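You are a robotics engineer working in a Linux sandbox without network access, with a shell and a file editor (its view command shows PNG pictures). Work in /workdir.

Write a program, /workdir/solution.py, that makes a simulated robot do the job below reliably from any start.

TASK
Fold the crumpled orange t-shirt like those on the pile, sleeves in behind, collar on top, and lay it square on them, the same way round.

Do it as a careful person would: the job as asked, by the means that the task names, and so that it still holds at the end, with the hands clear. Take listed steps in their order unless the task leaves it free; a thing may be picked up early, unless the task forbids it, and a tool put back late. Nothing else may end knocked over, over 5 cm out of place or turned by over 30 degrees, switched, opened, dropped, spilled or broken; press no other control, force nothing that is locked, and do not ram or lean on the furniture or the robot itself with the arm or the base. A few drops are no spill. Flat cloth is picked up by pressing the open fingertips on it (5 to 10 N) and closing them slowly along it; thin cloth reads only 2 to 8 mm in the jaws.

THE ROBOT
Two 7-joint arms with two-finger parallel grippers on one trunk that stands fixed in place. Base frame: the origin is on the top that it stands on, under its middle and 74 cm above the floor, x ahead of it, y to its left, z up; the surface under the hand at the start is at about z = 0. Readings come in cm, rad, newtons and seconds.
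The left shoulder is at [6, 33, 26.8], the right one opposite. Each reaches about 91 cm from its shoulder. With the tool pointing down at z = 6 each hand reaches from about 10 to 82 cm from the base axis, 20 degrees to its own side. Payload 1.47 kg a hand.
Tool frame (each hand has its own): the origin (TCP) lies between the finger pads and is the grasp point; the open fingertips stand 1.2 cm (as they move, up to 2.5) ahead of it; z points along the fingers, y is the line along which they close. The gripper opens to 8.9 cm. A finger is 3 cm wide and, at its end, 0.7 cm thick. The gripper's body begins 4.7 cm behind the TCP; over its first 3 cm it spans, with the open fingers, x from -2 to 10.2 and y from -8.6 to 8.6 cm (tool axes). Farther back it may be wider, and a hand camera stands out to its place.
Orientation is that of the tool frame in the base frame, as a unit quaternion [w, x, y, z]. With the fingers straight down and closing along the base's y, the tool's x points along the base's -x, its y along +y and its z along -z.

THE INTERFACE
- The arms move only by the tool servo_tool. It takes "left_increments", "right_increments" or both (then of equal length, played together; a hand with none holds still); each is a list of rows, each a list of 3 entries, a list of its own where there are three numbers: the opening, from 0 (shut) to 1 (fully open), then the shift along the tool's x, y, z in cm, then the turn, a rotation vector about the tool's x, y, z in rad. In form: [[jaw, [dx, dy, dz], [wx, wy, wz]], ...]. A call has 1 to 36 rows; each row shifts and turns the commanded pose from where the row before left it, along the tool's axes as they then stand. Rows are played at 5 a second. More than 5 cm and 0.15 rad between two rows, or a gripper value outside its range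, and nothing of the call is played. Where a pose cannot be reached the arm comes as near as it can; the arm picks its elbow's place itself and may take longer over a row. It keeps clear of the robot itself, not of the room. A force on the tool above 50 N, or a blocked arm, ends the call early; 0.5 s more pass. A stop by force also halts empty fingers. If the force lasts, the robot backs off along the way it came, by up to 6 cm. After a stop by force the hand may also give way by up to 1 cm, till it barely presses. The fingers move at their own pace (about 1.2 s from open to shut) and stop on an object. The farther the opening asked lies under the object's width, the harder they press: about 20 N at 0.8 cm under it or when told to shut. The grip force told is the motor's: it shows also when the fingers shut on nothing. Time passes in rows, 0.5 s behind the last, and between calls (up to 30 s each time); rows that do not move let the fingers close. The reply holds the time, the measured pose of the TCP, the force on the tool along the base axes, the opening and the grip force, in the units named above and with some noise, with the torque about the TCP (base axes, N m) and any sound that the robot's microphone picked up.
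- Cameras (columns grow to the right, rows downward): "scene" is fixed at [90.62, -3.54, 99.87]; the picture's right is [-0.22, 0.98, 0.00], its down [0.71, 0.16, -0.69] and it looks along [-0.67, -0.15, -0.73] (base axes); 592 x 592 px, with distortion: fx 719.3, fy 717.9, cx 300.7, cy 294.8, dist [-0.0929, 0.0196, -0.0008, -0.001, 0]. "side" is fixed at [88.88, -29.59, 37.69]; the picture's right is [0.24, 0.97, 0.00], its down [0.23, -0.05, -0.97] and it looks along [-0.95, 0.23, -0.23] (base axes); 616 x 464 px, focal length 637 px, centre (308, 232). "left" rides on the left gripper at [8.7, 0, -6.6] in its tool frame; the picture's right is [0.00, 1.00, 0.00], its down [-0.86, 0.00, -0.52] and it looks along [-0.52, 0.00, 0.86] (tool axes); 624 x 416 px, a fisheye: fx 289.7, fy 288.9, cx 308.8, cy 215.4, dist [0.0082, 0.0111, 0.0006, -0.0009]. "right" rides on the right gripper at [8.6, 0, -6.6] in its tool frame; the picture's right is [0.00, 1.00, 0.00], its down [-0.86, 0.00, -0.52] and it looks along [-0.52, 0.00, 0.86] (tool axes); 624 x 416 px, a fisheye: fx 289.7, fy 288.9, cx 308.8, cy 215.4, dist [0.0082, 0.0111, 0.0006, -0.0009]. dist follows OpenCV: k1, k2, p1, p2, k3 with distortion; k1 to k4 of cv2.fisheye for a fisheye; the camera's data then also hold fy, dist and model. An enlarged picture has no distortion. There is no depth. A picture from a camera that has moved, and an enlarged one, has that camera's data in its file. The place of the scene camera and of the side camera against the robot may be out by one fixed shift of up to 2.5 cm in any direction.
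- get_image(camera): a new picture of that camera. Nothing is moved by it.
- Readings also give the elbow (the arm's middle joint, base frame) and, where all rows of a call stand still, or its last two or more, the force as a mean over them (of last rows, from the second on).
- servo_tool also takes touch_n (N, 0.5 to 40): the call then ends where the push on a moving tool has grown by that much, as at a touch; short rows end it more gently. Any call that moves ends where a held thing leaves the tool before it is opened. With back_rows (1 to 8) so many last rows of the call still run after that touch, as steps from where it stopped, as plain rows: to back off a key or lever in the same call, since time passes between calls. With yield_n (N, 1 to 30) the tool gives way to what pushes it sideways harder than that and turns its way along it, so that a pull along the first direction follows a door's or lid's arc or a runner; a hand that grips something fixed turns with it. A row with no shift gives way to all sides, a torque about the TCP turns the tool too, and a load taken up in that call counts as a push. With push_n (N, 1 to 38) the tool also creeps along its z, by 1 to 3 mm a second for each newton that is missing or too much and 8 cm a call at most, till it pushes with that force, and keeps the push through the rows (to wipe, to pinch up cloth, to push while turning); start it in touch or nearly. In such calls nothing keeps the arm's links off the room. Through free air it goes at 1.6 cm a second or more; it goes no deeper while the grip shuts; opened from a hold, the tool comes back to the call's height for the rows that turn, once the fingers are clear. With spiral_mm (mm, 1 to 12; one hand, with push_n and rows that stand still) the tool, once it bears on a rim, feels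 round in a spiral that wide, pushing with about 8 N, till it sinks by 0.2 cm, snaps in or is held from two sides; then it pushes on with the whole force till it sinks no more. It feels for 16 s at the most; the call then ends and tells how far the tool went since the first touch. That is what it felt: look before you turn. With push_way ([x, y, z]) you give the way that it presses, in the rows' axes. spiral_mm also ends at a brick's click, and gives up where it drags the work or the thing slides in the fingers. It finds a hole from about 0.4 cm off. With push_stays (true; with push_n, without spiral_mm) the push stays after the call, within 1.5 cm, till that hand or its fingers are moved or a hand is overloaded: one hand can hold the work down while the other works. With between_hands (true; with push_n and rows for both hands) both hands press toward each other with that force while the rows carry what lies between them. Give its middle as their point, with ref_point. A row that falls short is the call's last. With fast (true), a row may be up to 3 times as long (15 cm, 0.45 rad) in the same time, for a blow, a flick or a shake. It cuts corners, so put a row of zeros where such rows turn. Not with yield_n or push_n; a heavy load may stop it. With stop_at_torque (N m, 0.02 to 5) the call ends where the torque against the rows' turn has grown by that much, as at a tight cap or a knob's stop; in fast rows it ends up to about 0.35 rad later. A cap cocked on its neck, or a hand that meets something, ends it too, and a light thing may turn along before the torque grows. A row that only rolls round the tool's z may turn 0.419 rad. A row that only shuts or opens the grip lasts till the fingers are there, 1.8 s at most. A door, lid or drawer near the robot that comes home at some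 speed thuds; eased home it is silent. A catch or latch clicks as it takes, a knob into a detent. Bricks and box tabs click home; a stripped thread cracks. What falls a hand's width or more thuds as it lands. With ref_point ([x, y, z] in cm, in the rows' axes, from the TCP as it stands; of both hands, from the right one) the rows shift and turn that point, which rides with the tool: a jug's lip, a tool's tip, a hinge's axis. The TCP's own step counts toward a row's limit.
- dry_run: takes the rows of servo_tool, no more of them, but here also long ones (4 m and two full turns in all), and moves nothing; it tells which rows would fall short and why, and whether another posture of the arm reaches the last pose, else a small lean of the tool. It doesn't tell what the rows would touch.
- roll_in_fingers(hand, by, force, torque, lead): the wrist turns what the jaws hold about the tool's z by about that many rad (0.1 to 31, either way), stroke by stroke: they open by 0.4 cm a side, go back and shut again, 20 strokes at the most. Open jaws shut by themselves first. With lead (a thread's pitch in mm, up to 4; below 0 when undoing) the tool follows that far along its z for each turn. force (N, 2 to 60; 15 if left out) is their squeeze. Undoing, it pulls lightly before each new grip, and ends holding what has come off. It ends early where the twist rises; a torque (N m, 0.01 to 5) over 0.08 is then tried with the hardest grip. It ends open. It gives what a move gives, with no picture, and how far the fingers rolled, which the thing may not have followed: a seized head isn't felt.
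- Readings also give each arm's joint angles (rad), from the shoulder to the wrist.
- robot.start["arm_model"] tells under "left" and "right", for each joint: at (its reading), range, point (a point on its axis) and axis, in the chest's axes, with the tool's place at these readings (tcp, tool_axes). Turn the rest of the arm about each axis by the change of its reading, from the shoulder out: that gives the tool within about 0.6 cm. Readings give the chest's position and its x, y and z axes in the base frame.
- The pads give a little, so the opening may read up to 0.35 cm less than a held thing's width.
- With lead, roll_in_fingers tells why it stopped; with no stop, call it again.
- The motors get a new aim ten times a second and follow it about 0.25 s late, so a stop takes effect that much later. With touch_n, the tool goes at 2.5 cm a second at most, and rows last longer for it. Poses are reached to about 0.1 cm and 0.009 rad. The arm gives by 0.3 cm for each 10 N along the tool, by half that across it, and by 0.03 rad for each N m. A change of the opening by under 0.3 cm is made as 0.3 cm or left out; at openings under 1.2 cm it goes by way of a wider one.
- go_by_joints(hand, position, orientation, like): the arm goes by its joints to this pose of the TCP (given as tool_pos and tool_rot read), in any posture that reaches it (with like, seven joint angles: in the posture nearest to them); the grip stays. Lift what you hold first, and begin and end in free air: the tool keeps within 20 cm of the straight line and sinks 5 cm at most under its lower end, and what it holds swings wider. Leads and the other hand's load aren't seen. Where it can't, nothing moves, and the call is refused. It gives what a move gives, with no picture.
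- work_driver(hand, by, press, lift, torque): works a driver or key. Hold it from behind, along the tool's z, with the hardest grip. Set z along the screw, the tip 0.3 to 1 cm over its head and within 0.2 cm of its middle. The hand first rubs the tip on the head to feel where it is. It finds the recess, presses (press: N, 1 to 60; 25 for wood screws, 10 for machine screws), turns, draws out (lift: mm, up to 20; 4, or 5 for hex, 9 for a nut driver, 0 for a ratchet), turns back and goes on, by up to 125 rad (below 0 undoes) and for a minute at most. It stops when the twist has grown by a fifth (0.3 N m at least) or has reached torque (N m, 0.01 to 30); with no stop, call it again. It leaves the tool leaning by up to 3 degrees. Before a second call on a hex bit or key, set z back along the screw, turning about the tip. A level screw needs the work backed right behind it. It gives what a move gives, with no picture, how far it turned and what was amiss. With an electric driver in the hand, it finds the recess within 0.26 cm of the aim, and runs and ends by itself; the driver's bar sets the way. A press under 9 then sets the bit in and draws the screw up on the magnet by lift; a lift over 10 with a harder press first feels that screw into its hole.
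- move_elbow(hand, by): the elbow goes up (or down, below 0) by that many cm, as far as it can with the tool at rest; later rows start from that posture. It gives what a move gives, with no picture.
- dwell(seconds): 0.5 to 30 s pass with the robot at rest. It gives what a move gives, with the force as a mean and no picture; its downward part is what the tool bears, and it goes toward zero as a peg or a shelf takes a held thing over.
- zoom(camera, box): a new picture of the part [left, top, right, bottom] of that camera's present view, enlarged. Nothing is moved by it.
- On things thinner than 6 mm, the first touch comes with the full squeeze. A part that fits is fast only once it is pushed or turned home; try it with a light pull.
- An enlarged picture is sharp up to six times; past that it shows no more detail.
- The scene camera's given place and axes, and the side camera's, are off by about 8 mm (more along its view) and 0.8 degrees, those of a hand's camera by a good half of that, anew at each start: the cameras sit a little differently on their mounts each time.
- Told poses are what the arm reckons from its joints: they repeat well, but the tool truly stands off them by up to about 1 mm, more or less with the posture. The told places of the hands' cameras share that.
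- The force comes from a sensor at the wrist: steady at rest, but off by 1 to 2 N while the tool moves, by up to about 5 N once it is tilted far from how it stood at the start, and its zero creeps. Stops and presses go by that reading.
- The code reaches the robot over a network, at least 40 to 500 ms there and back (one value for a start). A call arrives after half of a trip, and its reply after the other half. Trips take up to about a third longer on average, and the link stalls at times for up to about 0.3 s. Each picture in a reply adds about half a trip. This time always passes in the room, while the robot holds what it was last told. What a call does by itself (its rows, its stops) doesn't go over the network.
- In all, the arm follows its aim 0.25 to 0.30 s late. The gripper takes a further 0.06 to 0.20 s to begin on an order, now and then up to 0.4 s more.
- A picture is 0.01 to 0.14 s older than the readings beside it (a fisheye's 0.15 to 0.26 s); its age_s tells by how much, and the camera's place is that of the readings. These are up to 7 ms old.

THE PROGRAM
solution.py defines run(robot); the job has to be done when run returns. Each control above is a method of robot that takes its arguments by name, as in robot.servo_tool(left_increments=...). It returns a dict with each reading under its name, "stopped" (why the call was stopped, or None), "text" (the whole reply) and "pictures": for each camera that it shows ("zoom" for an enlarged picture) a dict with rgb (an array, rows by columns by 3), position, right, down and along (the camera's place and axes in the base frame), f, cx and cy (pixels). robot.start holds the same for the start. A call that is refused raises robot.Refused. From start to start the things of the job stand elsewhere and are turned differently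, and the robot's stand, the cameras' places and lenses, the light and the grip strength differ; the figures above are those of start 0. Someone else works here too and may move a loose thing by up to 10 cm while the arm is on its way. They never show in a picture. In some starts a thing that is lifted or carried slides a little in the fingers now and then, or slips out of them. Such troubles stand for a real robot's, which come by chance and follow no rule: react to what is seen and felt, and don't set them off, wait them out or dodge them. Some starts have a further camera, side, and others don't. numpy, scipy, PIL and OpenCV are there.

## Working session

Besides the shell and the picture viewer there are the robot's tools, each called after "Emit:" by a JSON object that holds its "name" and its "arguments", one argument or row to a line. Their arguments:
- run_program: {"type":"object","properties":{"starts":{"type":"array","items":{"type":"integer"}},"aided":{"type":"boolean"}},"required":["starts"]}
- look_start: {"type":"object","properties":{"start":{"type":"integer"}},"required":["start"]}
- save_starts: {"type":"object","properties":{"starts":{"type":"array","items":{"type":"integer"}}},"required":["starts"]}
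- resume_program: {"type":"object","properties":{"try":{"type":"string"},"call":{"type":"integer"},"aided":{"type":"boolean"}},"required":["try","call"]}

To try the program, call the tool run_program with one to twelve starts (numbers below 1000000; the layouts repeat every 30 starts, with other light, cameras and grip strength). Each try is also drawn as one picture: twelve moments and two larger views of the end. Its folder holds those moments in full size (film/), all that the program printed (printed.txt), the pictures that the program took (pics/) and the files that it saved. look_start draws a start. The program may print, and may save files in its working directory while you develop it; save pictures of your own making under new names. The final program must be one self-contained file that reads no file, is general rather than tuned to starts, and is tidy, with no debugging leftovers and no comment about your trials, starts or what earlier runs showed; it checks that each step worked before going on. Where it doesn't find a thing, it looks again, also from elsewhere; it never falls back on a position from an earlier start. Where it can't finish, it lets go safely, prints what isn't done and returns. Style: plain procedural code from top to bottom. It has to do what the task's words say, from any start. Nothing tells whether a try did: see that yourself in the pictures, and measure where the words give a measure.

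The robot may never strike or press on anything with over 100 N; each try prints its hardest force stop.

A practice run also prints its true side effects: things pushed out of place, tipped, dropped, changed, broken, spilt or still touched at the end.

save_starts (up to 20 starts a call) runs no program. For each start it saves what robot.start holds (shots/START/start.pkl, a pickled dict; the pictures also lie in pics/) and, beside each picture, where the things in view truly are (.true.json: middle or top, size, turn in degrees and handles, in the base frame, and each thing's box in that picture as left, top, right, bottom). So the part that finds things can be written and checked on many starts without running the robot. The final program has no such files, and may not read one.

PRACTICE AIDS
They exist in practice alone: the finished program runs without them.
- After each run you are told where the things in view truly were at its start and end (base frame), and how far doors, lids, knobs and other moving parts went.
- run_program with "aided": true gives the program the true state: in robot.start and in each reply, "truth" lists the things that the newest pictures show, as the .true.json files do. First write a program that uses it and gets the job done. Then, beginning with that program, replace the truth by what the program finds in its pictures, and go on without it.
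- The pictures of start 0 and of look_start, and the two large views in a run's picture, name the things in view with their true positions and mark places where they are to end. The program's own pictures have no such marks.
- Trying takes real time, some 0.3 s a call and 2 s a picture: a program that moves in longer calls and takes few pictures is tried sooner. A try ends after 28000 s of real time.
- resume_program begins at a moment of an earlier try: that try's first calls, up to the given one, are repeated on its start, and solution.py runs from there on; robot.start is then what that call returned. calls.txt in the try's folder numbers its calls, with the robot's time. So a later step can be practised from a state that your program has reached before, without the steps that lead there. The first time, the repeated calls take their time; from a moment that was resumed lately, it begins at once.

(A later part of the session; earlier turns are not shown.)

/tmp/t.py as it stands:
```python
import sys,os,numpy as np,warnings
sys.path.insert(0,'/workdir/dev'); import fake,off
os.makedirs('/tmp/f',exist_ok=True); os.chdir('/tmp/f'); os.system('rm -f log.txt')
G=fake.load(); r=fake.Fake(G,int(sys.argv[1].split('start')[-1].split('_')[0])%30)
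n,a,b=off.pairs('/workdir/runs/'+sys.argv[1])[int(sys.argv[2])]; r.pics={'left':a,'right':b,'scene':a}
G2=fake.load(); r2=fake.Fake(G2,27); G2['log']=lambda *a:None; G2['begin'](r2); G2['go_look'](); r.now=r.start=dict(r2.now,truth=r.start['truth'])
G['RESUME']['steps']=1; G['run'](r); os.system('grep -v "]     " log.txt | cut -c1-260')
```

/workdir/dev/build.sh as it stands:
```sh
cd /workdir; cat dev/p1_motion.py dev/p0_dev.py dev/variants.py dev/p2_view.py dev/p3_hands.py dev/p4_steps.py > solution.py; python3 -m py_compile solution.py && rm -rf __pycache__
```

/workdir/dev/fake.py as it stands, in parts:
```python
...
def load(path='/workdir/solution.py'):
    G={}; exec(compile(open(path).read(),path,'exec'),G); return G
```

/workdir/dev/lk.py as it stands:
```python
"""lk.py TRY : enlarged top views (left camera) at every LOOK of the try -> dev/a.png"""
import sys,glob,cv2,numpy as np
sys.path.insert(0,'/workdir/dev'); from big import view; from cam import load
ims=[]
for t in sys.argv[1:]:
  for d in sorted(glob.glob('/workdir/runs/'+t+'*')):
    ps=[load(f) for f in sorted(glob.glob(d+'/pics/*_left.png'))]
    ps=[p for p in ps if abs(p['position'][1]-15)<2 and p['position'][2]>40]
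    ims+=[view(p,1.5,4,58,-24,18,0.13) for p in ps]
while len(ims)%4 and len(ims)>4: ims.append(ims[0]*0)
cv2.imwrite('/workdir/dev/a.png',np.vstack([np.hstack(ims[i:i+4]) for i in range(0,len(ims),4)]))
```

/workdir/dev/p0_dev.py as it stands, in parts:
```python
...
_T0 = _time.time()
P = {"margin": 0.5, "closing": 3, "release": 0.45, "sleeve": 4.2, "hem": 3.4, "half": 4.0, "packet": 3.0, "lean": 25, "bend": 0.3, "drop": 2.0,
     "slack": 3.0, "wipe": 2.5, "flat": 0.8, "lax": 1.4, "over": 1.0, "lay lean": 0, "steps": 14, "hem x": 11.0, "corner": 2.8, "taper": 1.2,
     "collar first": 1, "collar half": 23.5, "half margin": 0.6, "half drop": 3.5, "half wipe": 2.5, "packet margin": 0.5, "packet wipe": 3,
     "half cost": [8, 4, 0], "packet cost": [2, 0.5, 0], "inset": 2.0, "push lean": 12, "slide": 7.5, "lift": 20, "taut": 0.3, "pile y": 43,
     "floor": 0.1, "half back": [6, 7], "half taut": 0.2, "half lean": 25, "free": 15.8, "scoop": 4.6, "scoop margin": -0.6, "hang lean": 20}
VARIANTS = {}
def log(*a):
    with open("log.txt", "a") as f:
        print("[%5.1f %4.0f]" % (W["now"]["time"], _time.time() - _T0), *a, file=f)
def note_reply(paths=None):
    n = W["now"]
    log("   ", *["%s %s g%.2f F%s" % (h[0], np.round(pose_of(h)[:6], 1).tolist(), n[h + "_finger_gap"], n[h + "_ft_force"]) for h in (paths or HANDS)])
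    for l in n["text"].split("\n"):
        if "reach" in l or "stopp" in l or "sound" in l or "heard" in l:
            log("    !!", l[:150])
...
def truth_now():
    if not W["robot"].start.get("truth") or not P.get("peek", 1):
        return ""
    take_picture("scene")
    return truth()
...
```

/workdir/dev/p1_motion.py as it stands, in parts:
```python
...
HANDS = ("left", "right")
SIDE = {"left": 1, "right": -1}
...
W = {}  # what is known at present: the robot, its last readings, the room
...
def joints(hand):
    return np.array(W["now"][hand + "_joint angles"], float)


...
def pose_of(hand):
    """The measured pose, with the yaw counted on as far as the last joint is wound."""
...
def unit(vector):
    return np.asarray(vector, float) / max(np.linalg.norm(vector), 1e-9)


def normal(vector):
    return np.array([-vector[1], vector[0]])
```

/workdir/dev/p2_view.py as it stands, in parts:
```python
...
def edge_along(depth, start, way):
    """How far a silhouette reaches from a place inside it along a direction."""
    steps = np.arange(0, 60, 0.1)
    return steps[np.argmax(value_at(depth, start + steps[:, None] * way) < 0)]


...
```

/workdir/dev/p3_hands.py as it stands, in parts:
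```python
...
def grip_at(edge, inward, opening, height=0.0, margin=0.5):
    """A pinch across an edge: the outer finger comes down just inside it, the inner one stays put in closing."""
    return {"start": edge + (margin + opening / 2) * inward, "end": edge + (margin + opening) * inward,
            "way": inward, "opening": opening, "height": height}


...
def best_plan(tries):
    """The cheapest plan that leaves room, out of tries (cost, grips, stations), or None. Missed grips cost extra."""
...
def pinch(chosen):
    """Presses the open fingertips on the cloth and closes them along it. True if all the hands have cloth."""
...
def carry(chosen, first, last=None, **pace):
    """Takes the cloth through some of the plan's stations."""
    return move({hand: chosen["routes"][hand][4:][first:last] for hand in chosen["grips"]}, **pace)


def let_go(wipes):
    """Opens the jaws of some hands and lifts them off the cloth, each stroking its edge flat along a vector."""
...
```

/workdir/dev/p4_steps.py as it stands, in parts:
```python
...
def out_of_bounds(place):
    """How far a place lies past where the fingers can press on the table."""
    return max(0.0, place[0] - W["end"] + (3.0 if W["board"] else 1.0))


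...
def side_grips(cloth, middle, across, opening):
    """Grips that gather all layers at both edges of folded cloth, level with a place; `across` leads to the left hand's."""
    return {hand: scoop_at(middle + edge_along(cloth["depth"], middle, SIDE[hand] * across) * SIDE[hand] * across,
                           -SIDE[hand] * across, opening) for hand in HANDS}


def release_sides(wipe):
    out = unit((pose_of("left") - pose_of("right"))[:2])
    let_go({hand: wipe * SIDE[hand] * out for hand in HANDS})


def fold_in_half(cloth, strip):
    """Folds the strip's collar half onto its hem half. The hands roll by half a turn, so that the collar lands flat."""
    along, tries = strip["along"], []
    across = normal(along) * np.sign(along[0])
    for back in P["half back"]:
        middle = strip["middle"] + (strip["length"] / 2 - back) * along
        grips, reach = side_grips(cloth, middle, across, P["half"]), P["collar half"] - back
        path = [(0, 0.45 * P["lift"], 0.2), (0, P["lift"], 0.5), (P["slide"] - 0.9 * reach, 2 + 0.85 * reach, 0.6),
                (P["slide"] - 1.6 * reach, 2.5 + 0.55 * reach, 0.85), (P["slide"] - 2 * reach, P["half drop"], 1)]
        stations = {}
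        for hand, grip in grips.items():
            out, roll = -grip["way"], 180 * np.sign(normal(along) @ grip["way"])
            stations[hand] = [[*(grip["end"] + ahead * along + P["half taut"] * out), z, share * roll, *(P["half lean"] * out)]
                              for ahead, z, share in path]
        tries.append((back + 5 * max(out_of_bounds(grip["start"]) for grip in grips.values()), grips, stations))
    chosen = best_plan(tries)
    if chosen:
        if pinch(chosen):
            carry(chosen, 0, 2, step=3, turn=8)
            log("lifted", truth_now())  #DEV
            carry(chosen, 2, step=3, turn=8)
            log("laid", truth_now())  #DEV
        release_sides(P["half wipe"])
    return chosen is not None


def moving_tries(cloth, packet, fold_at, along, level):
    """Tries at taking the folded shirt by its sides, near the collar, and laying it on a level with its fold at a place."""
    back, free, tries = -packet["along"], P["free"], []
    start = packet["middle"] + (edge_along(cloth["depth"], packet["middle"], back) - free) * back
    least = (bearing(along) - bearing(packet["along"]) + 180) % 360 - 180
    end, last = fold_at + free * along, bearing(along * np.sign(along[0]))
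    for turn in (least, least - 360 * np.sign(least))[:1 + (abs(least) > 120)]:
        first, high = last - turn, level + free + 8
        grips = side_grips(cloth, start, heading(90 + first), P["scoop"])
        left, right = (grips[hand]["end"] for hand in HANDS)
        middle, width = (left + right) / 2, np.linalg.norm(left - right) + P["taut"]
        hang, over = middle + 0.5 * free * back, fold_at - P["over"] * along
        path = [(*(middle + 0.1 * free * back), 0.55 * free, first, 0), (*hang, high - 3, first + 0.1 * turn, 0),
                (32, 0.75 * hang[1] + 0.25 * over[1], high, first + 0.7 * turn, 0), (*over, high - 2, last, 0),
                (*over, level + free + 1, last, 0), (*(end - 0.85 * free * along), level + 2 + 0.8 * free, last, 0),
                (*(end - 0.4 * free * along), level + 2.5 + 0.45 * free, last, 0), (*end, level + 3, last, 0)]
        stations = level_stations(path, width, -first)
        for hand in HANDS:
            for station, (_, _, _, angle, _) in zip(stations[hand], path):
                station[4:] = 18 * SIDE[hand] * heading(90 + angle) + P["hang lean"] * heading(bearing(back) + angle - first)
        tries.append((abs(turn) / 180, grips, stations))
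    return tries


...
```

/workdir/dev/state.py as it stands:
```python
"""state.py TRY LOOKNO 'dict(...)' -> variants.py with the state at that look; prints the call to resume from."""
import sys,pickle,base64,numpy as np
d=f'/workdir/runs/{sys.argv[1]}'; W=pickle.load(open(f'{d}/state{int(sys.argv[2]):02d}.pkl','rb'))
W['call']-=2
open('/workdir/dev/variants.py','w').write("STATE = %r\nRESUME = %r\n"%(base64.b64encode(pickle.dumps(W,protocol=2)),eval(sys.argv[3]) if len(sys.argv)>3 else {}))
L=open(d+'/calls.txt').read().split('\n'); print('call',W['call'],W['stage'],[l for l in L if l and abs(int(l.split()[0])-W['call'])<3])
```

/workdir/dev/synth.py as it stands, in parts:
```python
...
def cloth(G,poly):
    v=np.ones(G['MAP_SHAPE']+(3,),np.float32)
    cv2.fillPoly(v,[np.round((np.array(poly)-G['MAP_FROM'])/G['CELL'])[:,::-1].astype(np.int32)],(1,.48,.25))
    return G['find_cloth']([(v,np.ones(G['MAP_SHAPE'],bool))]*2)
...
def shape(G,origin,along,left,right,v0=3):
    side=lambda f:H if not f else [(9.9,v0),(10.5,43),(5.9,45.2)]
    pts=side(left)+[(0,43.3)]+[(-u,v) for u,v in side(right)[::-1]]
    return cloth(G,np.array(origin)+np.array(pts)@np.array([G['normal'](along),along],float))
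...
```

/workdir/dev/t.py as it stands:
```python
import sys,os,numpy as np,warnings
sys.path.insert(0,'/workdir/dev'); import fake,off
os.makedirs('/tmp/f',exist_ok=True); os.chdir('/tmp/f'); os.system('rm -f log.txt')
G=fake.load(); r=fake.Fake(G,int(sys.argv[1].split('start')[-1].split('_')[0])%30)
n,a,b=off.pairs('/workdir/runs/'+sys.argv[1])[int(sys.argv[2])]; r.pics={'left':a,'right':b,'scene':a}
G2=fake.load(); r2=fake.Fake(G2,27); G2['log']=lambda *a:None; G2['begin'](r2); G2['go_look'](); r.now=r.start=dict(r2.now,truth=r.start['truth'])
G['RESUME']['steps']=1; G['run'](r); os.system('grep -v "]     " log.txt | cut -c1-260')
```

View /workdir/dev/a.png

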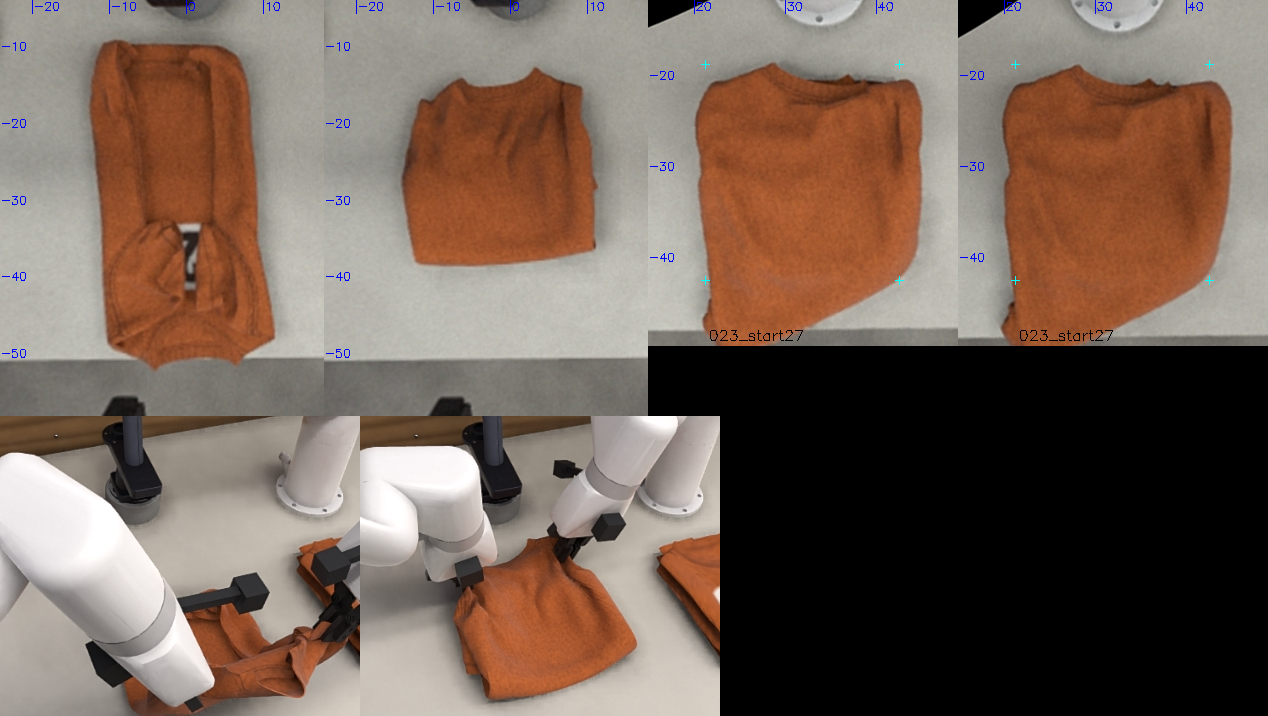

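```bash
cd /workdir; python3 - <<'E'
s=open('dev/p4_steps.py').read()
a=s.index('def fold_in_half'); b=s.index('def moving_tries')
s=s[:a]+'''def fold_in_half(cloth, strip):
    """Folds the strip's collar half onto its hem half. The hands roll as the cloth turns over, so the collar lands flat."""
    along, tries = strip["along"], []
    end, across = strip["middle"] + strip["length"] / 2 * along, normal(along) * np.sign(along[0])
    for back in P["half back"]:
        grips, stations = {}, {}
        for hand in HANDS:
            out, middle = SIDE[hand] * across, end - back * along
            corner = middle + edge_along(cloth["depth"], middle, out) * out
            inward = -np.cos(np.radians(P["half slant"])) * along - np.sin(np.radians(P["half slant"])) * out
            grips[hand] = grip_at(corner - P["half in"] * out - P["half"] / 2 * inward, inward, P["half"], 0.3, 0)
            reach = P["collar half"] - (end - grips[hand]["end"]) @ along
            roll = P["half roll"] * np.sign(normal(along) @ inward)
            path = [(0, 0.45 * P["lift"], 0.2), (0, P["lift"], 0.5), (P["slide"] - 0.9 * reach, 2 + 0.85 * reach, 0.6),
                    (P["slide"] - 1.6 * reach, 2.5 + 0.55 * reach, 0.85), (P["slide"] - 2 * reach, P["half drop"], 1)]
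            stations[hand] = [[*(grips[hand]["end"] + ahead * along + P["half taut"] * out), z, share * roll,
                               *(P["half lean"] * out - share * P["half tip"] * along)] for ahead, z, share in path]
        tries.append((back + 5 * max(out_of_bounds(grip["start"] + 2 * along) for grip in grips.values()), grips, stations))
    chosen = best_plan(tries)
    if chosen:
        if pinch(chosen):
            carry(chosen, 0, 2, step=3, turn=8)
            log("lifted", truth_now())  #DEV
            carry(chosen, 2, step=3, turn=8)
            log("laid", truth_now())  #DEV
        let_go({hand: P["half wipe"] * unit(1.4 * SIDE[hand] * across - along) for hand in HANDS})
    return chosen is not None


'''+s[b:]
s=s.replace('''    back, free, tries = -packet["along"], P["free"], []
    start = packet["middle"] + (edge_along(cloth["depth"], packet["middle"], back) - free) * back
''','''    back, tries = -packet["along"], []
    free = min(W["shirt"]["length"] - packet["length"] - P["hem spare"], packet["length"] - 6.5)
    log("  free", free, W["shirt"]["length"], packet["length"])  #DEV
    start = packet["middle"] + (edge_along(cloth["depth"], packet["middle"], back) - free) * back
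''')
open('dev/p4_steps.py','w').write(s)
s=open('dev/p0_dev.py').read()
s=s.replace('"half back": [6, 7], "half taut": 0.2, "half lean": 25,','"half back": [5, 6], "half taut": 0.2, "half lean": 20, "half tip": 15, "half slant": 55, "half roll": 110, "half in": 2.6, "hem spare": 4.3,')
s=s.replace('"slide": 7.5','"slide": 11').replace('"collar half": 23.5','"collar half": 24.0').replace('"half": 4.0','"half": 3.2').replace('"hang lean": 20','"hang lean": 30')
open('dev/p0_dev.py','w').write(s)
E
sh dev/build.sh; python3 -c "
import pickle;print(pickle.load(open('runs/009_start27/state03.pkl','rb'))['shirt'])"; python3 dev/synth.py f A32 B53 B58 2>&1 | grep -v "hems\|flat\|first\|slide"| cut -c1-220; grep -A12 "plan \[" runs/014_start27/log.txt | head -8 | cut -c1-200
```

```text
{'hem': array([ 9.67457455, -3.03460058]), 'along': array([0.99944565, 0.03329238]), 'length': np.float64(42.01163760482915), 'half': np.float64(17.0)}
A32 (np.float64(-45.0), np.float64(20.5))
        plan ['left', 'right'] room 2.9 cost 0.3 it1 bend 0.3  tilts [0, 0]
        plan release 2.5 it1 bend 0.7 
   fold0 False one side cpu 0.5 sim 16.1 miss 0.0
        plan ['right', 'left'] room 2.8 cost 0.4 it1 bend 0.3  tilts [0, 1]
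        plan release 2.5 it0 bend 0.0 
   fold1 False both sides cpu 0.4 sim 15.5 miss 0.0
        plan ['left', 'right'] room 2.5 cost 8.5 it4 bend 15.1  tilts [19, 20]
        plan release 2.8 it2 bend 1.5 
   fold2 False halved cpu 1.0 sim 17.4 miss 0.0
        plan ['left', 'right'] room 2.5 cost 1.6 it5 bend 5.7  tilts [12, 18]
        plan release 5.0 it0 bend 0.0 
   fold3 True halved cpu 1.1 sim 26.9 miss 0.1
B53 (np.float64(-45.0), np.float64(22.45))
        plan ['left', 'right'] room 2.5 cost 1.1 it2 bend 0.7  tilts [0, 0]
        plan release 0.4 it1 bend 1.9 Rself 2.2@4 = 0.4@0
   fold0 False one side cpu 0.7 sim 16.5 miss 0.0
        plan ['right', 'left'] room 2.9 cost 0.2 it1 bend 0.3  tilts [0, 0]
        plan release 2.5 it0 bend 0.0 
   fold1 False both sides cpu 0.5 sim 16.9 miss 0.0
        plan ['left', 'right'] room 1.7 cost 8.8 it3 bend 9.1 Rself 1.7@8 Rwalls 1.9@2 tilts [14, 24]
        plan ['left', 'right'] room 1.9 cost 9.5 it6 bend 12.0 Lreach 1.9@4 tilts [25, 23]
        plan release 2.8 it0 bend 0.0 
   fold2 False halved cpu 2.2 sim 20.2 miss 0.0
        plan ['left', 'right'] room -6.8 cost 20.7 it0 bend 0.0 = -6.8@1 tilts [0, 0]
        plan ['left', 'right'] room -29.4 cost 65.7 it0 bend 0.0 Rjoints -29.4@11 Rself -4.9@7 Rtable -15.7@11 Rthings 1.8@11 = -9.1@1 tilts [0, 0]
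   fold3 True halved cpu 4.4 sim 68.7 miss 0.0
B58 (np.float64(-40.5), np.float64(26.2))
        plan ['left', 'right'] room 2.9 cost 0.1 it1 bend 0.1  tilts [0, 0]
        plan release 2.8 it1 bend 0.1 
   fold0 False one side cpu 0.4 sim 15.9 miss 0.0
        plan ['right', 'left'] room 2.9 cost 0.2 it1 bend 0.1  tilts [0, 0]
        plan release 2.6 it0 bend 0.0 
   fold1 False both sides cpu 0.4 sim 16.9 miss 0.0
        plan ['left', 'right'] room 2.6 cost 6.0 it1 bend 0.4  tilts [9, 6]
        plan release 3.0 it0 bend 0.0 
   fold2 False halved cpu 0.5 sim 21.6 miss 0.0
        plan ['left', 'right'] room -6.7 cost 21.9 it2 bend 14.8 Lreach 1.5@9 = -6.7@3 tilts [1, 5]
        plan ['left', 'right'] room -29.2 cost 65.3 it0 bend 0.0 Rjoints -29.2@11 Rself -5.3@7 Rtable -15.7@11 = -9.3@1 tilts [0, 0]
   fold3 True halved cpu 3.6 sim 66.5 miss 0.0
[196.9   11]   plan ['left', 'right'] room 2.6 cost 1.7 it3 bend 8.0  tilts [11, 14]
[201.9   15]     l [46.8, 9.0, 10.1, 149.1, -7.3, 2.3] g3.16 F[0.1, 0.6, -0.1] r [47.8, -8.7, 10.1, 219.1, -10.4, -5.4] g3.19 F[-0.1, 0.2, -0.1]
[203.5   22]     l [46.9, 9.1, 1.5, 149.0, -10.1, 6.0] g3.16 F[0.2, 0.6, 0.1] r [48.0, -8.7, 1.5, 219.0, -11.6, -9.0] g3.19 F[-0.3, 0.2, 0.5]
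[205.1   34]     l [47.1, 8.9, 0.7, 148.9, -10.1, 6.1] g3.19 F[-0.5, 0.9, 2.5] r [48.2, -8.5, 0.8, 219.0, -11.5, -9.1] g3.19 F[-0.8, 0.0, 2.4]
[207.3   60]     l [46.5, 7.6, 0.7, 148.7, -10.3, 6.3] g0.49 F[0.2, 1.2, 6.9] r [47.5, -7.2, 0.7, 218.8, -11.7, -9.0] g0.41 F[-1.0, -0.5, 7.0]
[212.6  142]     l [21.7, 6.0, 3.2, 148.6, -21.7, 6.8] g0.41 F[0.5, 0.9, 0.4] r [22.8, -9.2, 3.2, 219.0, -10.2, -6.9] g0.41 F[0.1, -0.2, 0.8]
[212.6  142]   plan release 2.1 it4 bend 0.7 Rjoints 2.1@2
[215.1  165]     l [19.2, 5.9, 11.2, 148.8, -21.7, 6.4] g4.00 F[0.4, 0.9, -0.3] r [20.2, -9.5, 11.2, 219.0, 0.3, 0.1] g4.00 F[0.3, 0.3, -0.2]
```

Emit:
{"name": "resume_program", "arguments": {
  "try": "009_start27",
  "call": 87,
  "aided": true
}}

```text
start 27: the program ran to its end; ended at 268 s after 36 calls; force stops 0; side effects: none; picture: runs/024_start27/film.png
truly, at the start (base frame, cm): orange t-shirt middle [30.7, -9.5, 2.6], its own corners (two of the hem, then the upper outer ends) [[35.8, -6.4, 0.6], [33.9, -11.4, 0.2], [29.3, -6.3, 0.1], [33.0, -23.9, 0.7]], the middle of its top edge [27.3, -13.9, 0.2], 20% lying open
truly, at the end (base frame, cm): orange t-shirt middle [31.2, 31.5, 5.7], its own corners (two of the hem, then the upper outer ends) [[24.5, 35.7, 5.6], [22.8, 26.9, 5.6], [30.9, 25.7, 5.6], [29.5, 36.0, 5.3]], the middle of its top edge [25.4, 31.1, 6.3], 24% lying open; folded orange t-shirt middle [30.7, 32.1, 3.1], turned 91.0 degrees; folded orange t-shirt middle [31.0, 31.7, 1.0], turned 89.0 degrees
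```

```bash
cd /workdir; cat > dev/v.sh <<'E'
# v.sh RUN : looks, scene pictures and pile pictures of one try -> dev/a.png
cd /workdir; python3 dev/end.py $1 >/dev/null 2>&1; cp dev/a.png dev/b.png; python3 dev/lk.py $1
python3 - $1 <<'F'
import cv2,numpy as np,glob,sys
a=cv2.imread('dev/a.png'); b=cv2.imread('dev/b.png')
sc=[cv2.imread(f)[200:500,270:592] for f in sorted(glob.glob('runs/%s*/pics/*scene.png'%sys.argv[1]))[:4]]
h=max(a.shape[0],b.shape[0]); p=lambda x,h:np.pad(x,((0,h-x.shape[0]),(0,0),(0,0)))
rows=[np.hstack([p(a,h),p(b,h)])]+([np.hstack(sc)] if sc else [])
w=max(r.shape[1] for r in rows)
cv2.imwrite('dev/a.png',np.vstack([np.pad(r,((0,0),(0,w-r.shape[1]),(0,0))) for r in rows]))
F
E
grep -v "back\|43.[456], " runs/024_start27/log.txt | cut -c1-400; sh dev/v.sh 024
```

```text
[196.9   16] LOOK 1 both_sides area 861 print 14 call 90 {'middle': [29.74, -1.3], 'along': [1.0, 0.07], 'width': 22.13, 'length': 43.68, 'fill': 0.89} {'own_corners': [[12.4, 1.2, 2.4], [10.7, -7.5, 2.0], [40.7, -3.5, 1.5], [43.3, 3.3, 2.5]], 'neck': [50.8, 0.3, 0.2], 'top_z': 5.2, 'lies_open': 0.49, 'centre': [29.8, -1.6, 0.9]}
[196.9   16]   plan ['left', 'right'] room 2.4 cost 7.6 it3 bend 13.1  tilts [16, 16]
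[196.9   17]   plan ['left', 'right'] room 2.2 cost 8.6 it7 bend 9.9  tilts [11, 21]
[202.9   25]     l [46.0, 8.3, 10.1, 149.1, -8.0, 3.4] g3.19 F[0.0, 0.3, 0.1] r [47.0, -8.3, 10.0, 218.7, -6.3, -5.6] g3.19 F[-0.7, 0.3, -0.2]
[204.5   33]     l [45.9, 8.4, 1.5, 148.7, -13.9, 8.4] g3.19 F[0.2, 0.7, 0.1] r [47.2, -8.3, 1.6, 219.5, -12.4, -10.1] g3.19 F[0.0, 0.2, 0.1]
[206.1   52]     l [46.1, 8.2, 0.9, 148.6, -13.9, 8.4] g3.19 F[-0.4, 1.0, 2.6] r [47.4, -8.1, 0.9, 219.5, -12.5, -10.2] g3.19 F[-0.5, -0.1, 1.8]
[208.3   87]     l [45.6, 6.7, 0.8, 149.1, -13.8, 8.7] g0.49 F[-0.6, 2.0, 7.1] r [46.7, -6.9, 0.8, 219.0, -12.6, -10.3] g0.41 F[0.3, -0.3, 5.9]
[211.1  155]     l [44.9, 7.2, 19.6, 93.8, -11.8, 25.3] g0.41 F[-0.1, 0.7, -0.2] r [45.9, -7.2, 19.6, 274.4, -6.9, -28.5] g0.35 F[0.2, 0.5, -0.1]
[211.1  170] lifted {'own_corners': [[22.9, 1.5, 2.3], [21.3, -7.2, 1.8], [41.7, -5.6, 11.5], [38.8, 5.7, 10.4]], 'neck': [49.9, 0.0, 15.9], 'top_z': 20.8, 'lies_open': 0.34, 'centre': [36.7, -1.6, 7.5]}
[215.0  256]     l [20.0, 5.5, 3.6, 38.9, 9.5, 14.3] g0.35 F[-0.1, -0.2, 0.4] r [21.0, -8.9, 3.6, 328.6, -0.3, 0.1] g0.35 F[0.4, 0.4, 0.7]
[215.0  267] laid {'own_corners': [[21.5, 0.9, 1.9], [20.6, -7.0, 1.1], [27.8, -8.0, 1.7], [25.7, 2.7, 1.3]], 'neck': [22.2, -3.0, 3.7], 'top_z': 5.3, 'lies_open': 0.24, 'centre': [27.7, -2.1, 1.6]}
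[215.0  267]   plan release 2.4 it3 bend 0.8 
[218.4  306]     l [18.7, 7.1, 11.6, 38.8, 13.1, 8.2] g3.97 F[-0.3, -0.3, 0.1] r [20.5, -10.2, 11.6, 328.7, 6.9, 6.2] g3.97 F[0.2, 0.3, -0.1]
[220.7  310]     l [36.1, 15.1, 43.3, -0.0, 16.0, 0.1] g8.84 F[-0.1, -0.7, -0.4] r [36.2, -15.0, 43.3, 359.8, 16.1, 0.1] g8.87 F[0.1, 0.3, -0.3]
[223.7  320] LOOK 2 halved area 438 print 0 call 104 {'middle': [28.46, -2.12], 'along': [-0.14, 0.99], 'width': 20.88, 'length': 23.5, 'fill': 0.89} {'own_corners': [[21.6, 0.9, 1.8], [20.6, -7.1, 1.3], [27.9, -8.0, 1.8], [25.7, 2.7, 1.3]], 'neck': [22.2, -3.0, 2.9], 'top_z': 5.5, 'lies_open': 0.24, 'centre': [27.8, -2.1, 1.7]}
[226.8  322]   free 14.37881851196289 42.01163760482915 20.87881851196289
[226.8  324]   plan ['left', 'right'] room 2.0 cost 2.2 it8 bend 0.2 = 2.0@3 tilts [2, 0]
[232.4  330]     l [23.0, 7.0, 11.4, 187.9, 3.5, -0.9] g4.61 F[0.0, -0.3, 0.3] r [25.8, -11.7, 11.3, 187.6, 2.9, 0.7] g4.55 F[-0.2, 0.3, 0.2]
[234.0  337]     l [23.1, 6.9, 2.4, 188.0, 3.2, 0.5] g4.61 F[0.2, -0.3, 0.4] r [25.7, -11.6, 2.3, 188.3, 0.4, -0.1] g4.55 F[0.1, 0.2, 0.3]
[236.4  361]     l [23.0, 6.9, 1.2, 188.0, 3.2, 0.8] g4.64 F[-0.2, 0.0, 4.7] r [25.7, -11.6, 0.9, 188.3, 0.4, -0.2] g4.55 F[0.0, -0.2, 3.7]
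[239.2  397]     l [23.4, 5.3, 1.0, 188.2, -0.7, 25.5] g0.81 F[0.3, 1.9, 7.2] r [25.5, -9.9, 0.7, 188.1, 3.6, -24.8] g0.84 F[-0.4, -0.9, 7.5]
[248.5  503]     l [28.1, 39.7, 7.1, 181.9, 29.5, 19.1] g0.72 F[-0.5, -0.5, 0.0] r [28.7, 24.0, 7.2, 182.0, 30.6, -17.2] g0.75 F[0.5, 0.2, 0.4]
[250.3  526]     l [28.1, 39.7, 5.9, 181.8, 29.5, 19.0] g0.72 F[-0.5, -0.3, 1.9] r [28.7, 24.0, 6.0, 182.0, 30.7, -17.2] g0.75 F[0.5, 0.2, 1.0]
[250.3  526]     !! stopped in row 4 (left hand): the force on the tool changed by as much as was asked; the commanded pose now lies on the row's line, as far along as th
[250.3  533] on pile {'own_corners': [[24.5, 35.9, 5.7], [23.5, 27.4, 6.6], [30.9, 25.7, 5.3], [29.5, 36.0, 5.3]], 'neck': [25.9, 31.1, 7.2], 'top_z': 10.8, 'lies_open': 0.22, 'centre': [31.4, 31.6, 5.8]}
[250.3  533]   plan release 5.0 it0 bend 0.0 
[253.4  556]     l [27.9, 42.7, 13.8, 181.8, 29.4, 18.8] g4.00 F[-0.9, -0.6, -0.6] r [28.7, 21.0, 13.9, 181.9, 30.5, -17.1] g3.97 F[-0.3, 0.1, 0.1]
[258.6  562]   pile look 5.0 it0 bend 0.0  [33. 40. 37. 30. 14.  8.  1.]
[267.0  575] pile None
```

View /workdir/dev/a.png

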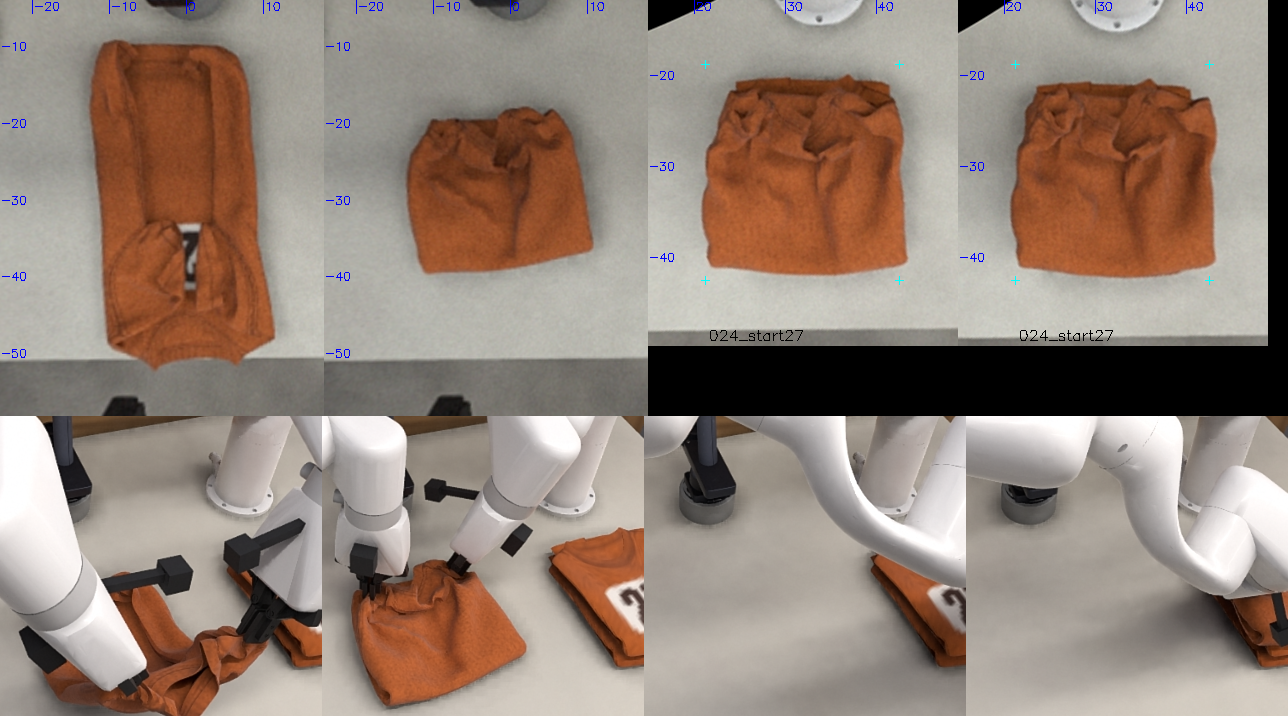

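```bash
cd /workdir; python3 - <<'E'
s=open('dev/p4_steps.py').read()
a=s.index('def fold_in_half'); b=s.index('def moving_tries')
s=s[:a]+'''def fold_in_half(cloth, strip):
    """Folds the strip's collar half onto its hem half. The hands roll by half a turn, so that the collar lands flat."""
    along, tries = strip["along"], []
    across = normal(along) * np.sign(along[0])
    for back in P["half back"]:
        middle = strip["middle"] + (strip["length"] / 2 - back) * along
        grips, reach = side_grips(cloth, middle, across, P["half"]), P["collar half"] - back
        path = [(0, 0.45 * P["lift"]), (0, P["lift"]), (P["slide"] - 0.9 * reach, 2 + 0.85 * reach),
                (P["slide"] - 1.6 * reach, 2.5 + 0.55 * reach), (P["slide"] - 1.85 * reach, 7.5), (P["slide"] - 1.9 * reach, 7),
                (P["slide"] - 2 * reach, P["half drop"])]
        stations = {}
        for hand, grip in grips.items():
            out, roll = -grip["way"], 180 * np.sign(normal(along) @ grip["way"])
            stations[hand] = [[*(grip["end"] + ahead * along + P["half taut"] * out), z, share * roll, *(P["half lean"] * out)]
                              for (ahead, z), share in zip(path, P["shares"])]
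        tries.append((back + 5 * max(out_of_bounds(grip["start"]) for grip in grips.values()), grips, stations))
    chosen = best_plan(tries)
    if chosen:
        if pinch(chosen):
            carry(chosen, 0, 2, step=3, turn=8)
            log("lifted", truth_now())  #DEV
            carry(chosen, 2, 5, step=3, turn=8)
            log("low", truth_now())  #DEV
            carry(chosen, 5, step=3, turn=8)
            log("laid", truth_now())  #DEV
        release_sides(P["half wipe"])
    return chosen is not None


'''+s[b:]
open('dev/p4_steps.py','w').write(s)
s=open('dev/p0_dev.py').read()
s=s.replace('"half back": [5, 6], "half taut": 0.2, "half lean": 20, "half tip": 15, "half slant": 55, "half roll": 110, "half in": 2.6,','"half back": [6, 7], "half taut": 0.2, "half lean": 25, "shares": [0, 0, 0, 0.1, 0.2, 1, 1],')
s=s.replace('"half": 3.2','"half": 4.4')
open('dev/p0_dev.py','w').write(s)
E
sh dev/build.sh;  python3 dev/synth.py f A32 B53 B58 2>&1 | grep -B3 "fold2"| cut -c1-220
```

```text
   fold1 False both sides cpu 0.4 sim 15.5 miss 0.0
        plan ['left', 'right'] room 2.7 cost 7.1 it8 bend 4.6  tilts [15, 12]
        plan release -2.2 it1 bend 1.1 Ljoints 2.1@1 Rjoints -2.2@1 Rself 1.8@2 Rwalls -0.4@6
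   fold2 False halved cpu 1.4 sim 23.5 miss 0.0
--
        plan ['left', 'right'] room 1.3 cost 11.4 it2 bend 9.3 Lwalls 1.4@2 Rwalls 1.3@3 = 1.6@3 tilts [20, 15]
        plan release 0.5 it2 bend 4.1 Rself 0.5@0
        back -11.5 it2 bend 6.4 Ljoints -11.5@2 Lself 1.5@2 Lwalls -2.6@2
   fold2 False halved cpu 3.6 sim 25.7 miss 0.4
--
        plan ['left', 'right'] room 1.5 cost 9.8 it7 bend 7.8 Rjoints 1.6@10 = 1.5@3 tilts [12, 12]
        plan ['left', 'right'] room 1.5 cost 10.4 it5 bend 4.0 = 1.5@3 tilts [7, 7]
        plan release -2.1 it1 bend 1.8 Ljoints -1.4@2 Rjoints -2.1@2
   fold2 False halved cpu 5.8 sim 22.9 miss 0.0
```

Emit:
{"name": "resume_program", "arguments": {
  "try": "009_start27",
  "call": 87,
  "aided": true
}}

```text
start 27: the program ran to its end; ended at 268 s after 33 calls; force stops 0; side effects: none; picture: runs/025_start27/film.png
truly, at the start (base frame, cm): orange t-shirt middle [30.7, -9.5, 2.6], its own corners (two of the hem, then the upper outer ends) [[35.8, -6.4, 0.6], [33.9, -11.4, 0.2], [29.3, -6.3, 0.1], [33.0, -23.9, 0.7]], the middle of its top edge [27.3, -13.9, 0.2], 20% lying open
truly, at the end (base frame, cm): orange t-shirt middle [41.5, 26.4, 3.7], its own corners (two of the hem, then the upper outer ends) [[39.7, 27.6, 5.8], [41.8, 19.0, 1.8], [36.4, 19.5, 0.1], [37.6, 41.4, 4.3]], the middle of its top edge [35.1, 22.9, 4.4], 25% lying open; folded orange t-shirt middle [30.7, 32.1, 3.1], turned 91.0 degrees; folded orange t-shirt middle [31.0, 31.7, 1.0], turned 89.0 degrees
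```

```bash
cd /workdir; grep -v "back\|43.[3456], 3\|43.[3456], -\?0" runs/025_start27/log.txt | cut -c1-400; sh dev/v.sh 025
```

```text
[196.9   14]   plan ['left', 'right'] room 2.7 cost 6.9 it8 bend 2.9  tilts [8, 10]
[202.8   21]     l [44.9, 9.0, 11.2, 184.0, -7.7, -0.3] g4.35 F[0.3, 0.3, 0.2] r [46.1, -9.5, 11.2, 183.9, 11.8, -0.3] g4.35 F[0.1, 0.3, 0.1]
[204.3   28]     l [44.9, 9.1, 2.6, 184.0, -8.9, -0.5] g4.35 F[0.2, 0.3, 0.0] r [46.2, -9.6, 2.6, 183.9, 10.7, 0.5] g4.35 F[0.5, 0.1, 0.6]
[206.8   46]     l [45.3, 9.1, 0.6, 183.9, -8.9, -0.4] g4.35 F[-0.3, 0.7, 1.0] r [45.8, -9.6, 0.6, 183.9, 10.5, 0.5] g4.35 F[-0.1, 0.5, 0.5]
[209.4   74]     l [45.4, 7.5, 0.6, 184.1, -9.7, 7.6] g0.72 F[0.1, 1.2, 2.8] r [45.7, -7.9, 0.6, 184.2, 10.9, -5.9] g0.49 F[0.0, 0.9, 2.4]
[211.8   98]     l [45.0, 7.7, 19.8, 183.5, -1.6, 24.8] g0.67 F[-0.3, 0.5, -0.5] r [46.0, -8.3, 19.9, 183.6, 1.8, -24.0] g0.43 F[0.0, 0.7, -0.2]
[211.8  104] lifted {'own_corners': [[22.3, 2.4, 2.3], [21.1, -6.3, 1.9], [42.5, -3.2, 15.2], [42.6, -1.7, 17.0]], 'neck': [50.1, 0.3, 18.3], 'top_z': 22.3, 'lies_open': 0.35, 'centre': [35.6, -0.8, 9.1]}
[215.5  135]     l [22.7, 6.2, 7.5, 148.1, 2.9, 23.9] g0.67 F[-0.5, 0.2, -0.1] r [23.9, -9.6, 7.4, 219.9, 6.1, -27.6] g0.43 F[0.0, 0.2, 0.3]
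[215.5  140] low {'own_corners': [[22.0, 2.3, 1.9], [20.9, -6.4, 1.5], [19.3, -3.9, 2.0], [18.4, -1.8, 2.7]], 'neck': [26.3, -0.8, 3.7], 'top_z': 10.1, 'lies_open': 0.21, 'centre': [25.4, -1.4, 2.7]}
[221.3  204]     l [20.1, 5.9, 3.5, 3.7, 3.3, 15.2] g0.64 F[-0.1, -0.5, 0.6] r [21.1, -10.0, 3.6, 364.0, 12.4, -15.0] g0.41 F[0.0, 0.7, 1.1]
[221.3  211] laid {'own_corners': [[21.8, 2.2, 1.5], [20.5, -6.5, 1.2], [19.5, -3.9, 1.7], [17.9, -1.2, 1.1]], 'neck': [15.9, -2.1, 2.8], 'top_z': 6.4, 'lies_open': 0.24, 'centre': [25.0, -1.5, 1.7]}
[221.3  211]   plan release 3.0 it1 bend 0.6 
[224.6  239]     l [20.4, 8.1, 11.5, 3.8, 12.1, 8.5] g3.97 F[-0.2, -0.6, 0.0] r [21.3, -12.5, 11.6, 363.7, 12.2, -14.8] g4.00 F[0.4, 0.2, 0.2]
[228.6  255] LOOK 2 halved area 484 print 0 call 105 {'middle': [25.53, -1.96], 'along': [-0.07, 1.0], 'width': 21.86, 'length': 27.09, 'fill': 0.82} {'own_corners': [[21.9, 2.5, 1.7], [20.3, -8.1, 2.1], [19.3, -6.1, 1.3], [17.8, -0.8, 1.0]], 'neck': [16.6, -3.1, 0.2], 'top_z': 5.7, 'lies_open': 0.27, 'centre': [24.9, -1.7, 1.8]}
[231.7  257]   free 15.357467651367188 42.01163760482915 21.857467651367188
[231.7  257]   plan ['left', 'right'] room 2.7 cost 0.8 it1 bend 1.2  tilts [0, 0]
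[235.8  265]     l [20.3, 9.5, 11.3, 184.4, 12.8, -4.0] g4.55 F[-0.4, -0.1, 0.3] r [21.9, -13.6, 11.4, 363.9, 0.3, -0.1] g4.61 F[-0.2, 0.2, 0.6]
[237.4  273]     l [20.2, 9.0, 2.3, 184.0, 0.6, 0.5] g4.55 F[0.0, -0.3, 0.5] r [21.9, -13.6, 2.3, 364.4, 0.5, -0.1] g4.61 F[-0.2, -0.1, 0.7]
[239.8  296]     l [20.3, 8.9, 1.4, 184.1, 0.4, 0.8] g4.55 F[0.0, 0.1, 4.7] r [21.9, -13.6, 1.4, 364.5, 0.4, -0.3] g4.64 F[-0.2, 0.7, 3.6]
[244.3  348]     l [20.4, 7.3, 1.0, 184.3, -1.4, 25.4] g0.61 F[-1.2, 1.2, 5.3] r [21.7, -11.8, 1.0, 364.3, 2.2, -24.9] g0.55 F[-0.4, 0.6, 2.5]
[249.4  409]     l [43.5, 42.0, 25.4, 182.2, 29.4, 18.8] g0.49 F[-0.9, -5.7, -0.3] r [42.4, 19.6, 25.7, 362.3, 17.2, -26.0] g0.55 F[0.6, 5.0, 0.2]
[249.4  409]     !! right hand out of reach, approached as far as the arm can: row 20 (row 20: joint 1 at its end (1 is at the shoulder); short by 3.5 cm and 0.035 rad)
[249.4  409]   plan release 0.4 it0 bend 0.0 Rjoints 0.4@0
[251.9  436]     l [43.6, 45.1, 33.4, 181.8, 29.4, 18.4] g3.97 F[-0.6, -0.5, -0.2] r [42.3, 16.4, 33.6, 362.1, 17.3, -25.5] g3.97 F[0.3, -0.1, 0.3]
[259.0  444]   pile look 5.0 it0 bend 0.0  [33. 40. 37. 30. 14.  8.  1.]
[267.5  458] pile None
```

View /workdir/dev/a.png

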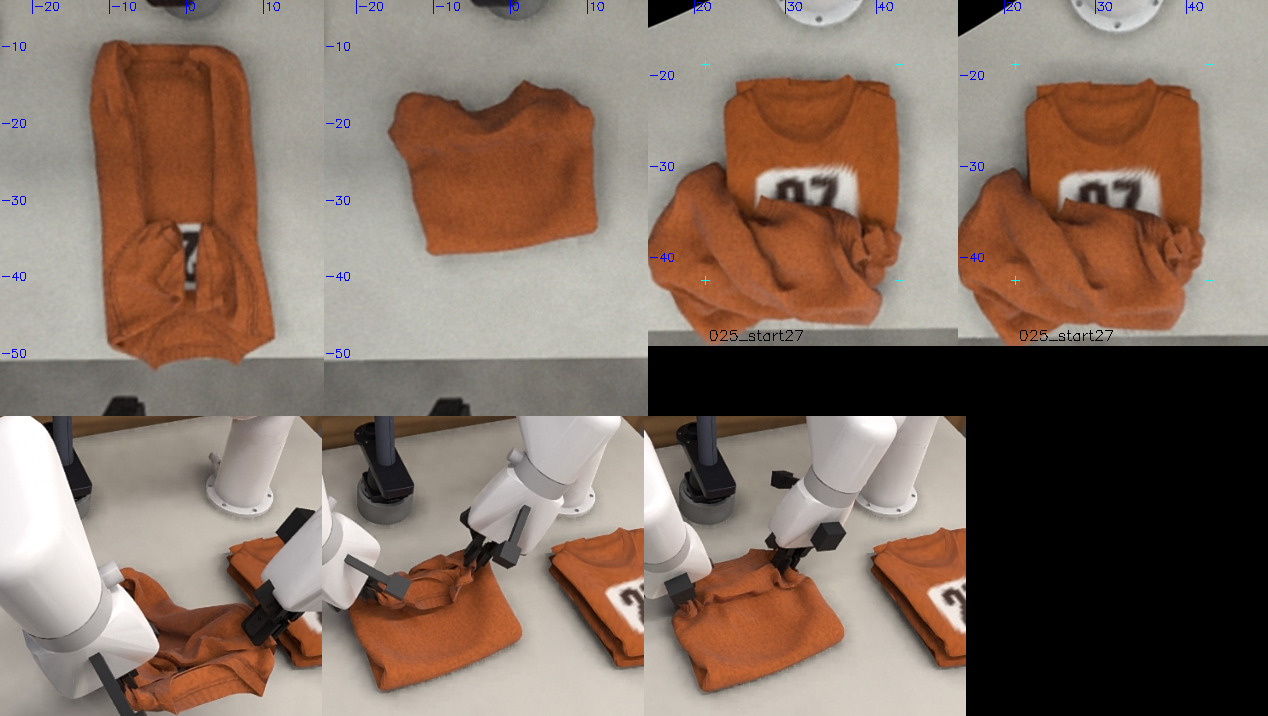

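```bash
cd /workdir; cat dev/fake.py; cat runs/025_start27/pics/*_scene.json | head -30; cat runs/025_start27/printed.txt | head; python3 - <<'E'
s=open('dev/p0_dev.py').read()
s=s.replace('''"%s %s g%.2f F%s" % (h[0], np.round(pose_of(h)[:6], 1).tolist(), n[h + "_finger_gap"], n[h + "_ft_force"])''','''"%s %s g%.2f F%s q%s" % (h[0], np.round(pose_of(h)[:6], 1).tolist(), n[h + "_finger_gap"], n[h + "_ft_force"], np.round(joints(h), 2).tolist())''')
open('dev/p0_dev.py','w').write(s)
E
python3 dev/state.py 025_start27 2 "{'any face':1,'steps':1,'force':1,'pile look':0,'end look':0}"; sh dev/build.sh; python3 dev/t.py 025_start27 1 | cut -c1-200; grep "]     " /tmp/f/log.txt | sed 's/.* r \[/r [/' | tail -12
```

```text
"""Kinematic stand-in for the robot, to shake out errors before a real try."""
import pickle, sys, json, os, numpy as np
from scipy.spatial.transform import Rotation as Rot
class Fake:
    class Refused(Exception): pass
    def __init__(s,G,sid):
        s.G=G; s.start=pickle.load(open(f'/workdir/shots/{sid}/start.pkl','rb'))
        s.start['truth']=json.load(open(f'/workdir/shots/{sid}/pics/000_scene.true.json'))['things']; s.now=dict(s.start); s.pics=None
    def servo_tool(s,**k):
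        G=s.G; n=dict(s.now)
        if 'touch_n' in k and 'left_increments' in k and 'right_increments' in k:
            n_=int(np.clip(31.9-(G['pose_of']('left')[1]-G['pose_of']('right')[1]),2,5)); k={a:(b[:n_] if a.endswith('ments') else b) for a,b in k.items()}
        for h in G['HANDS']:
            rows=k.get(h+'_increments')
            if not rows: continue
            assert len(rows)<=36
            p=np.array(n[h+'_tool_pos'],float); r=Rot.from_quat(np.roll(n[h+'_tool_rot'],-1)); path=[]
            for j,d,w in rows:
                f=3 if k.get('fast') else 1
                assert np.linalg.norm(d)<=5*f and np.linalg.norm(w)<=0.15*f+1e-9 and 0<=j<=1,(d,w,j)
                p=p+r.apply(d); r=r*Rot.from_rotvec(w)
                up=r.apply([0,0,-1]); lean=up[:2]/max(np.hypot(*up[:2]),1e-9)*np.degrees(np.arccos(np.clip(up[2],-1,1)))
                a=Rot.from_rotvec(np.radians([lean[1],-lean[0],0])).apply(r.apply([0,1,0]))
                path.append(np.r_[p+r.apply([0,0,2.45]),np.degrees(np.arctan2(-a[0],a[1])),lean,j])
            q,miss=G['follow'](h,np.array(n[h+'_joint angles']),np.array(path)[None])
            s.worst=max(getattr(s,'worst',0),miss.max()); n[h+'_joint angles']=q[0,-1].tolist(); n[h+'_tool_pos']=p.tolist(); n[h+'_tool_rot']=np.roll(r.as_quat(),1).tolist(); n[h+'_finger_gap']=max(0.35,8.88*j); T=len(rows)*0.2+0.7
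        n['time']+=T; n['text']=''; n['stopped']='touch' if 'touch_n' in k else None; s.now=n; return n
    def go_by_joints(s,hand,position,orientation,like):
        G=s.G; n=dict(s.now); q,_=G['follow'](hand,np.array(like,float),np.tile(G['LOOK'][hand],(1,4,1))); n[hand+'_joint angles']=q[0,-1].tolist(); n[hand+'_tool_pos']=position; n[hand+'_tool_rot']=orientation; s.now=n; return n
    def dwell(s,seconds): return s.now
    def get_image(s,camera):
        return dict(s.now,pictures=s.pics or s.start['pictures'],truth=s.start['truth'])
def load(path='/workdir/solution.py'):
    G={}; exec(compile(open(path).read(),path,'exec'),G); return G
{"position": [72.32, -25.25, 76.94], "right": [0.2609, 0.9654, 0.0], "down": [0.6806, -0.184, -0.7091], "along": [-0.6846, 0.185, -0.7051], "f": 586.7, "cx": 300.7, "cy": 294.8, "fy": 585.5, "dist": [-0.0929, 0.0196, -0.0008, -0.001, 0], "model": "radial", "age_s": 0.038}{"position": [72.32, -25.25, 76.94], "right": [0.2609, 0.9654, 0.0], "down": [0.6806, -0.184, -0.7091], "along": [-0.6846, 0.185, -0.7051], "f": 586.7, "cx": 300.7, "cy": 294.8, "fy": 585.5, "dist": [-0.0929, 0.0196, -0.0008, -0.001, 0], "model": "radial", "age_s": 0.053}{"position": [72.32, -25.25, 76.94], "right": [0.2609, 0.9654, 0.0], "down": [0.6806, -0.184, -0.7091], "along": [-0.6846, 0.185, -0.7051], "f": 586.7, "cx": 300.7, "cy": 294.8, "fy": 585.5, "dist": [-0.0929, 0.0196, -0.0008, -0.001, 0], "model": "radial", "age_s": 0.045}call 103 halved ['101 224.6 s servo_tool', '102 227.0 s servo_tool', '103 228.6 s go_by_joints', '104 229.1 s get_image', '105 229.8 s get_image']Traceback (most recent call last):
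  File "/workdir/dev/t.py", line 5, in <module>
    n,a,b=off.pairs('/workdir/runs/'+sys.argv[1])[int(sys.argv[2])]; r.pics={'left':a,'right':b,'scene':a}
          ~~~~~~~~~~~~~~~~~~~~~~~~~~~~~~~~~~~~~~~^^^^^^^^^^^^^^^^^^
IndexError: list index out of range
grep: /tmp/f/log.txt: No such file or directory
```

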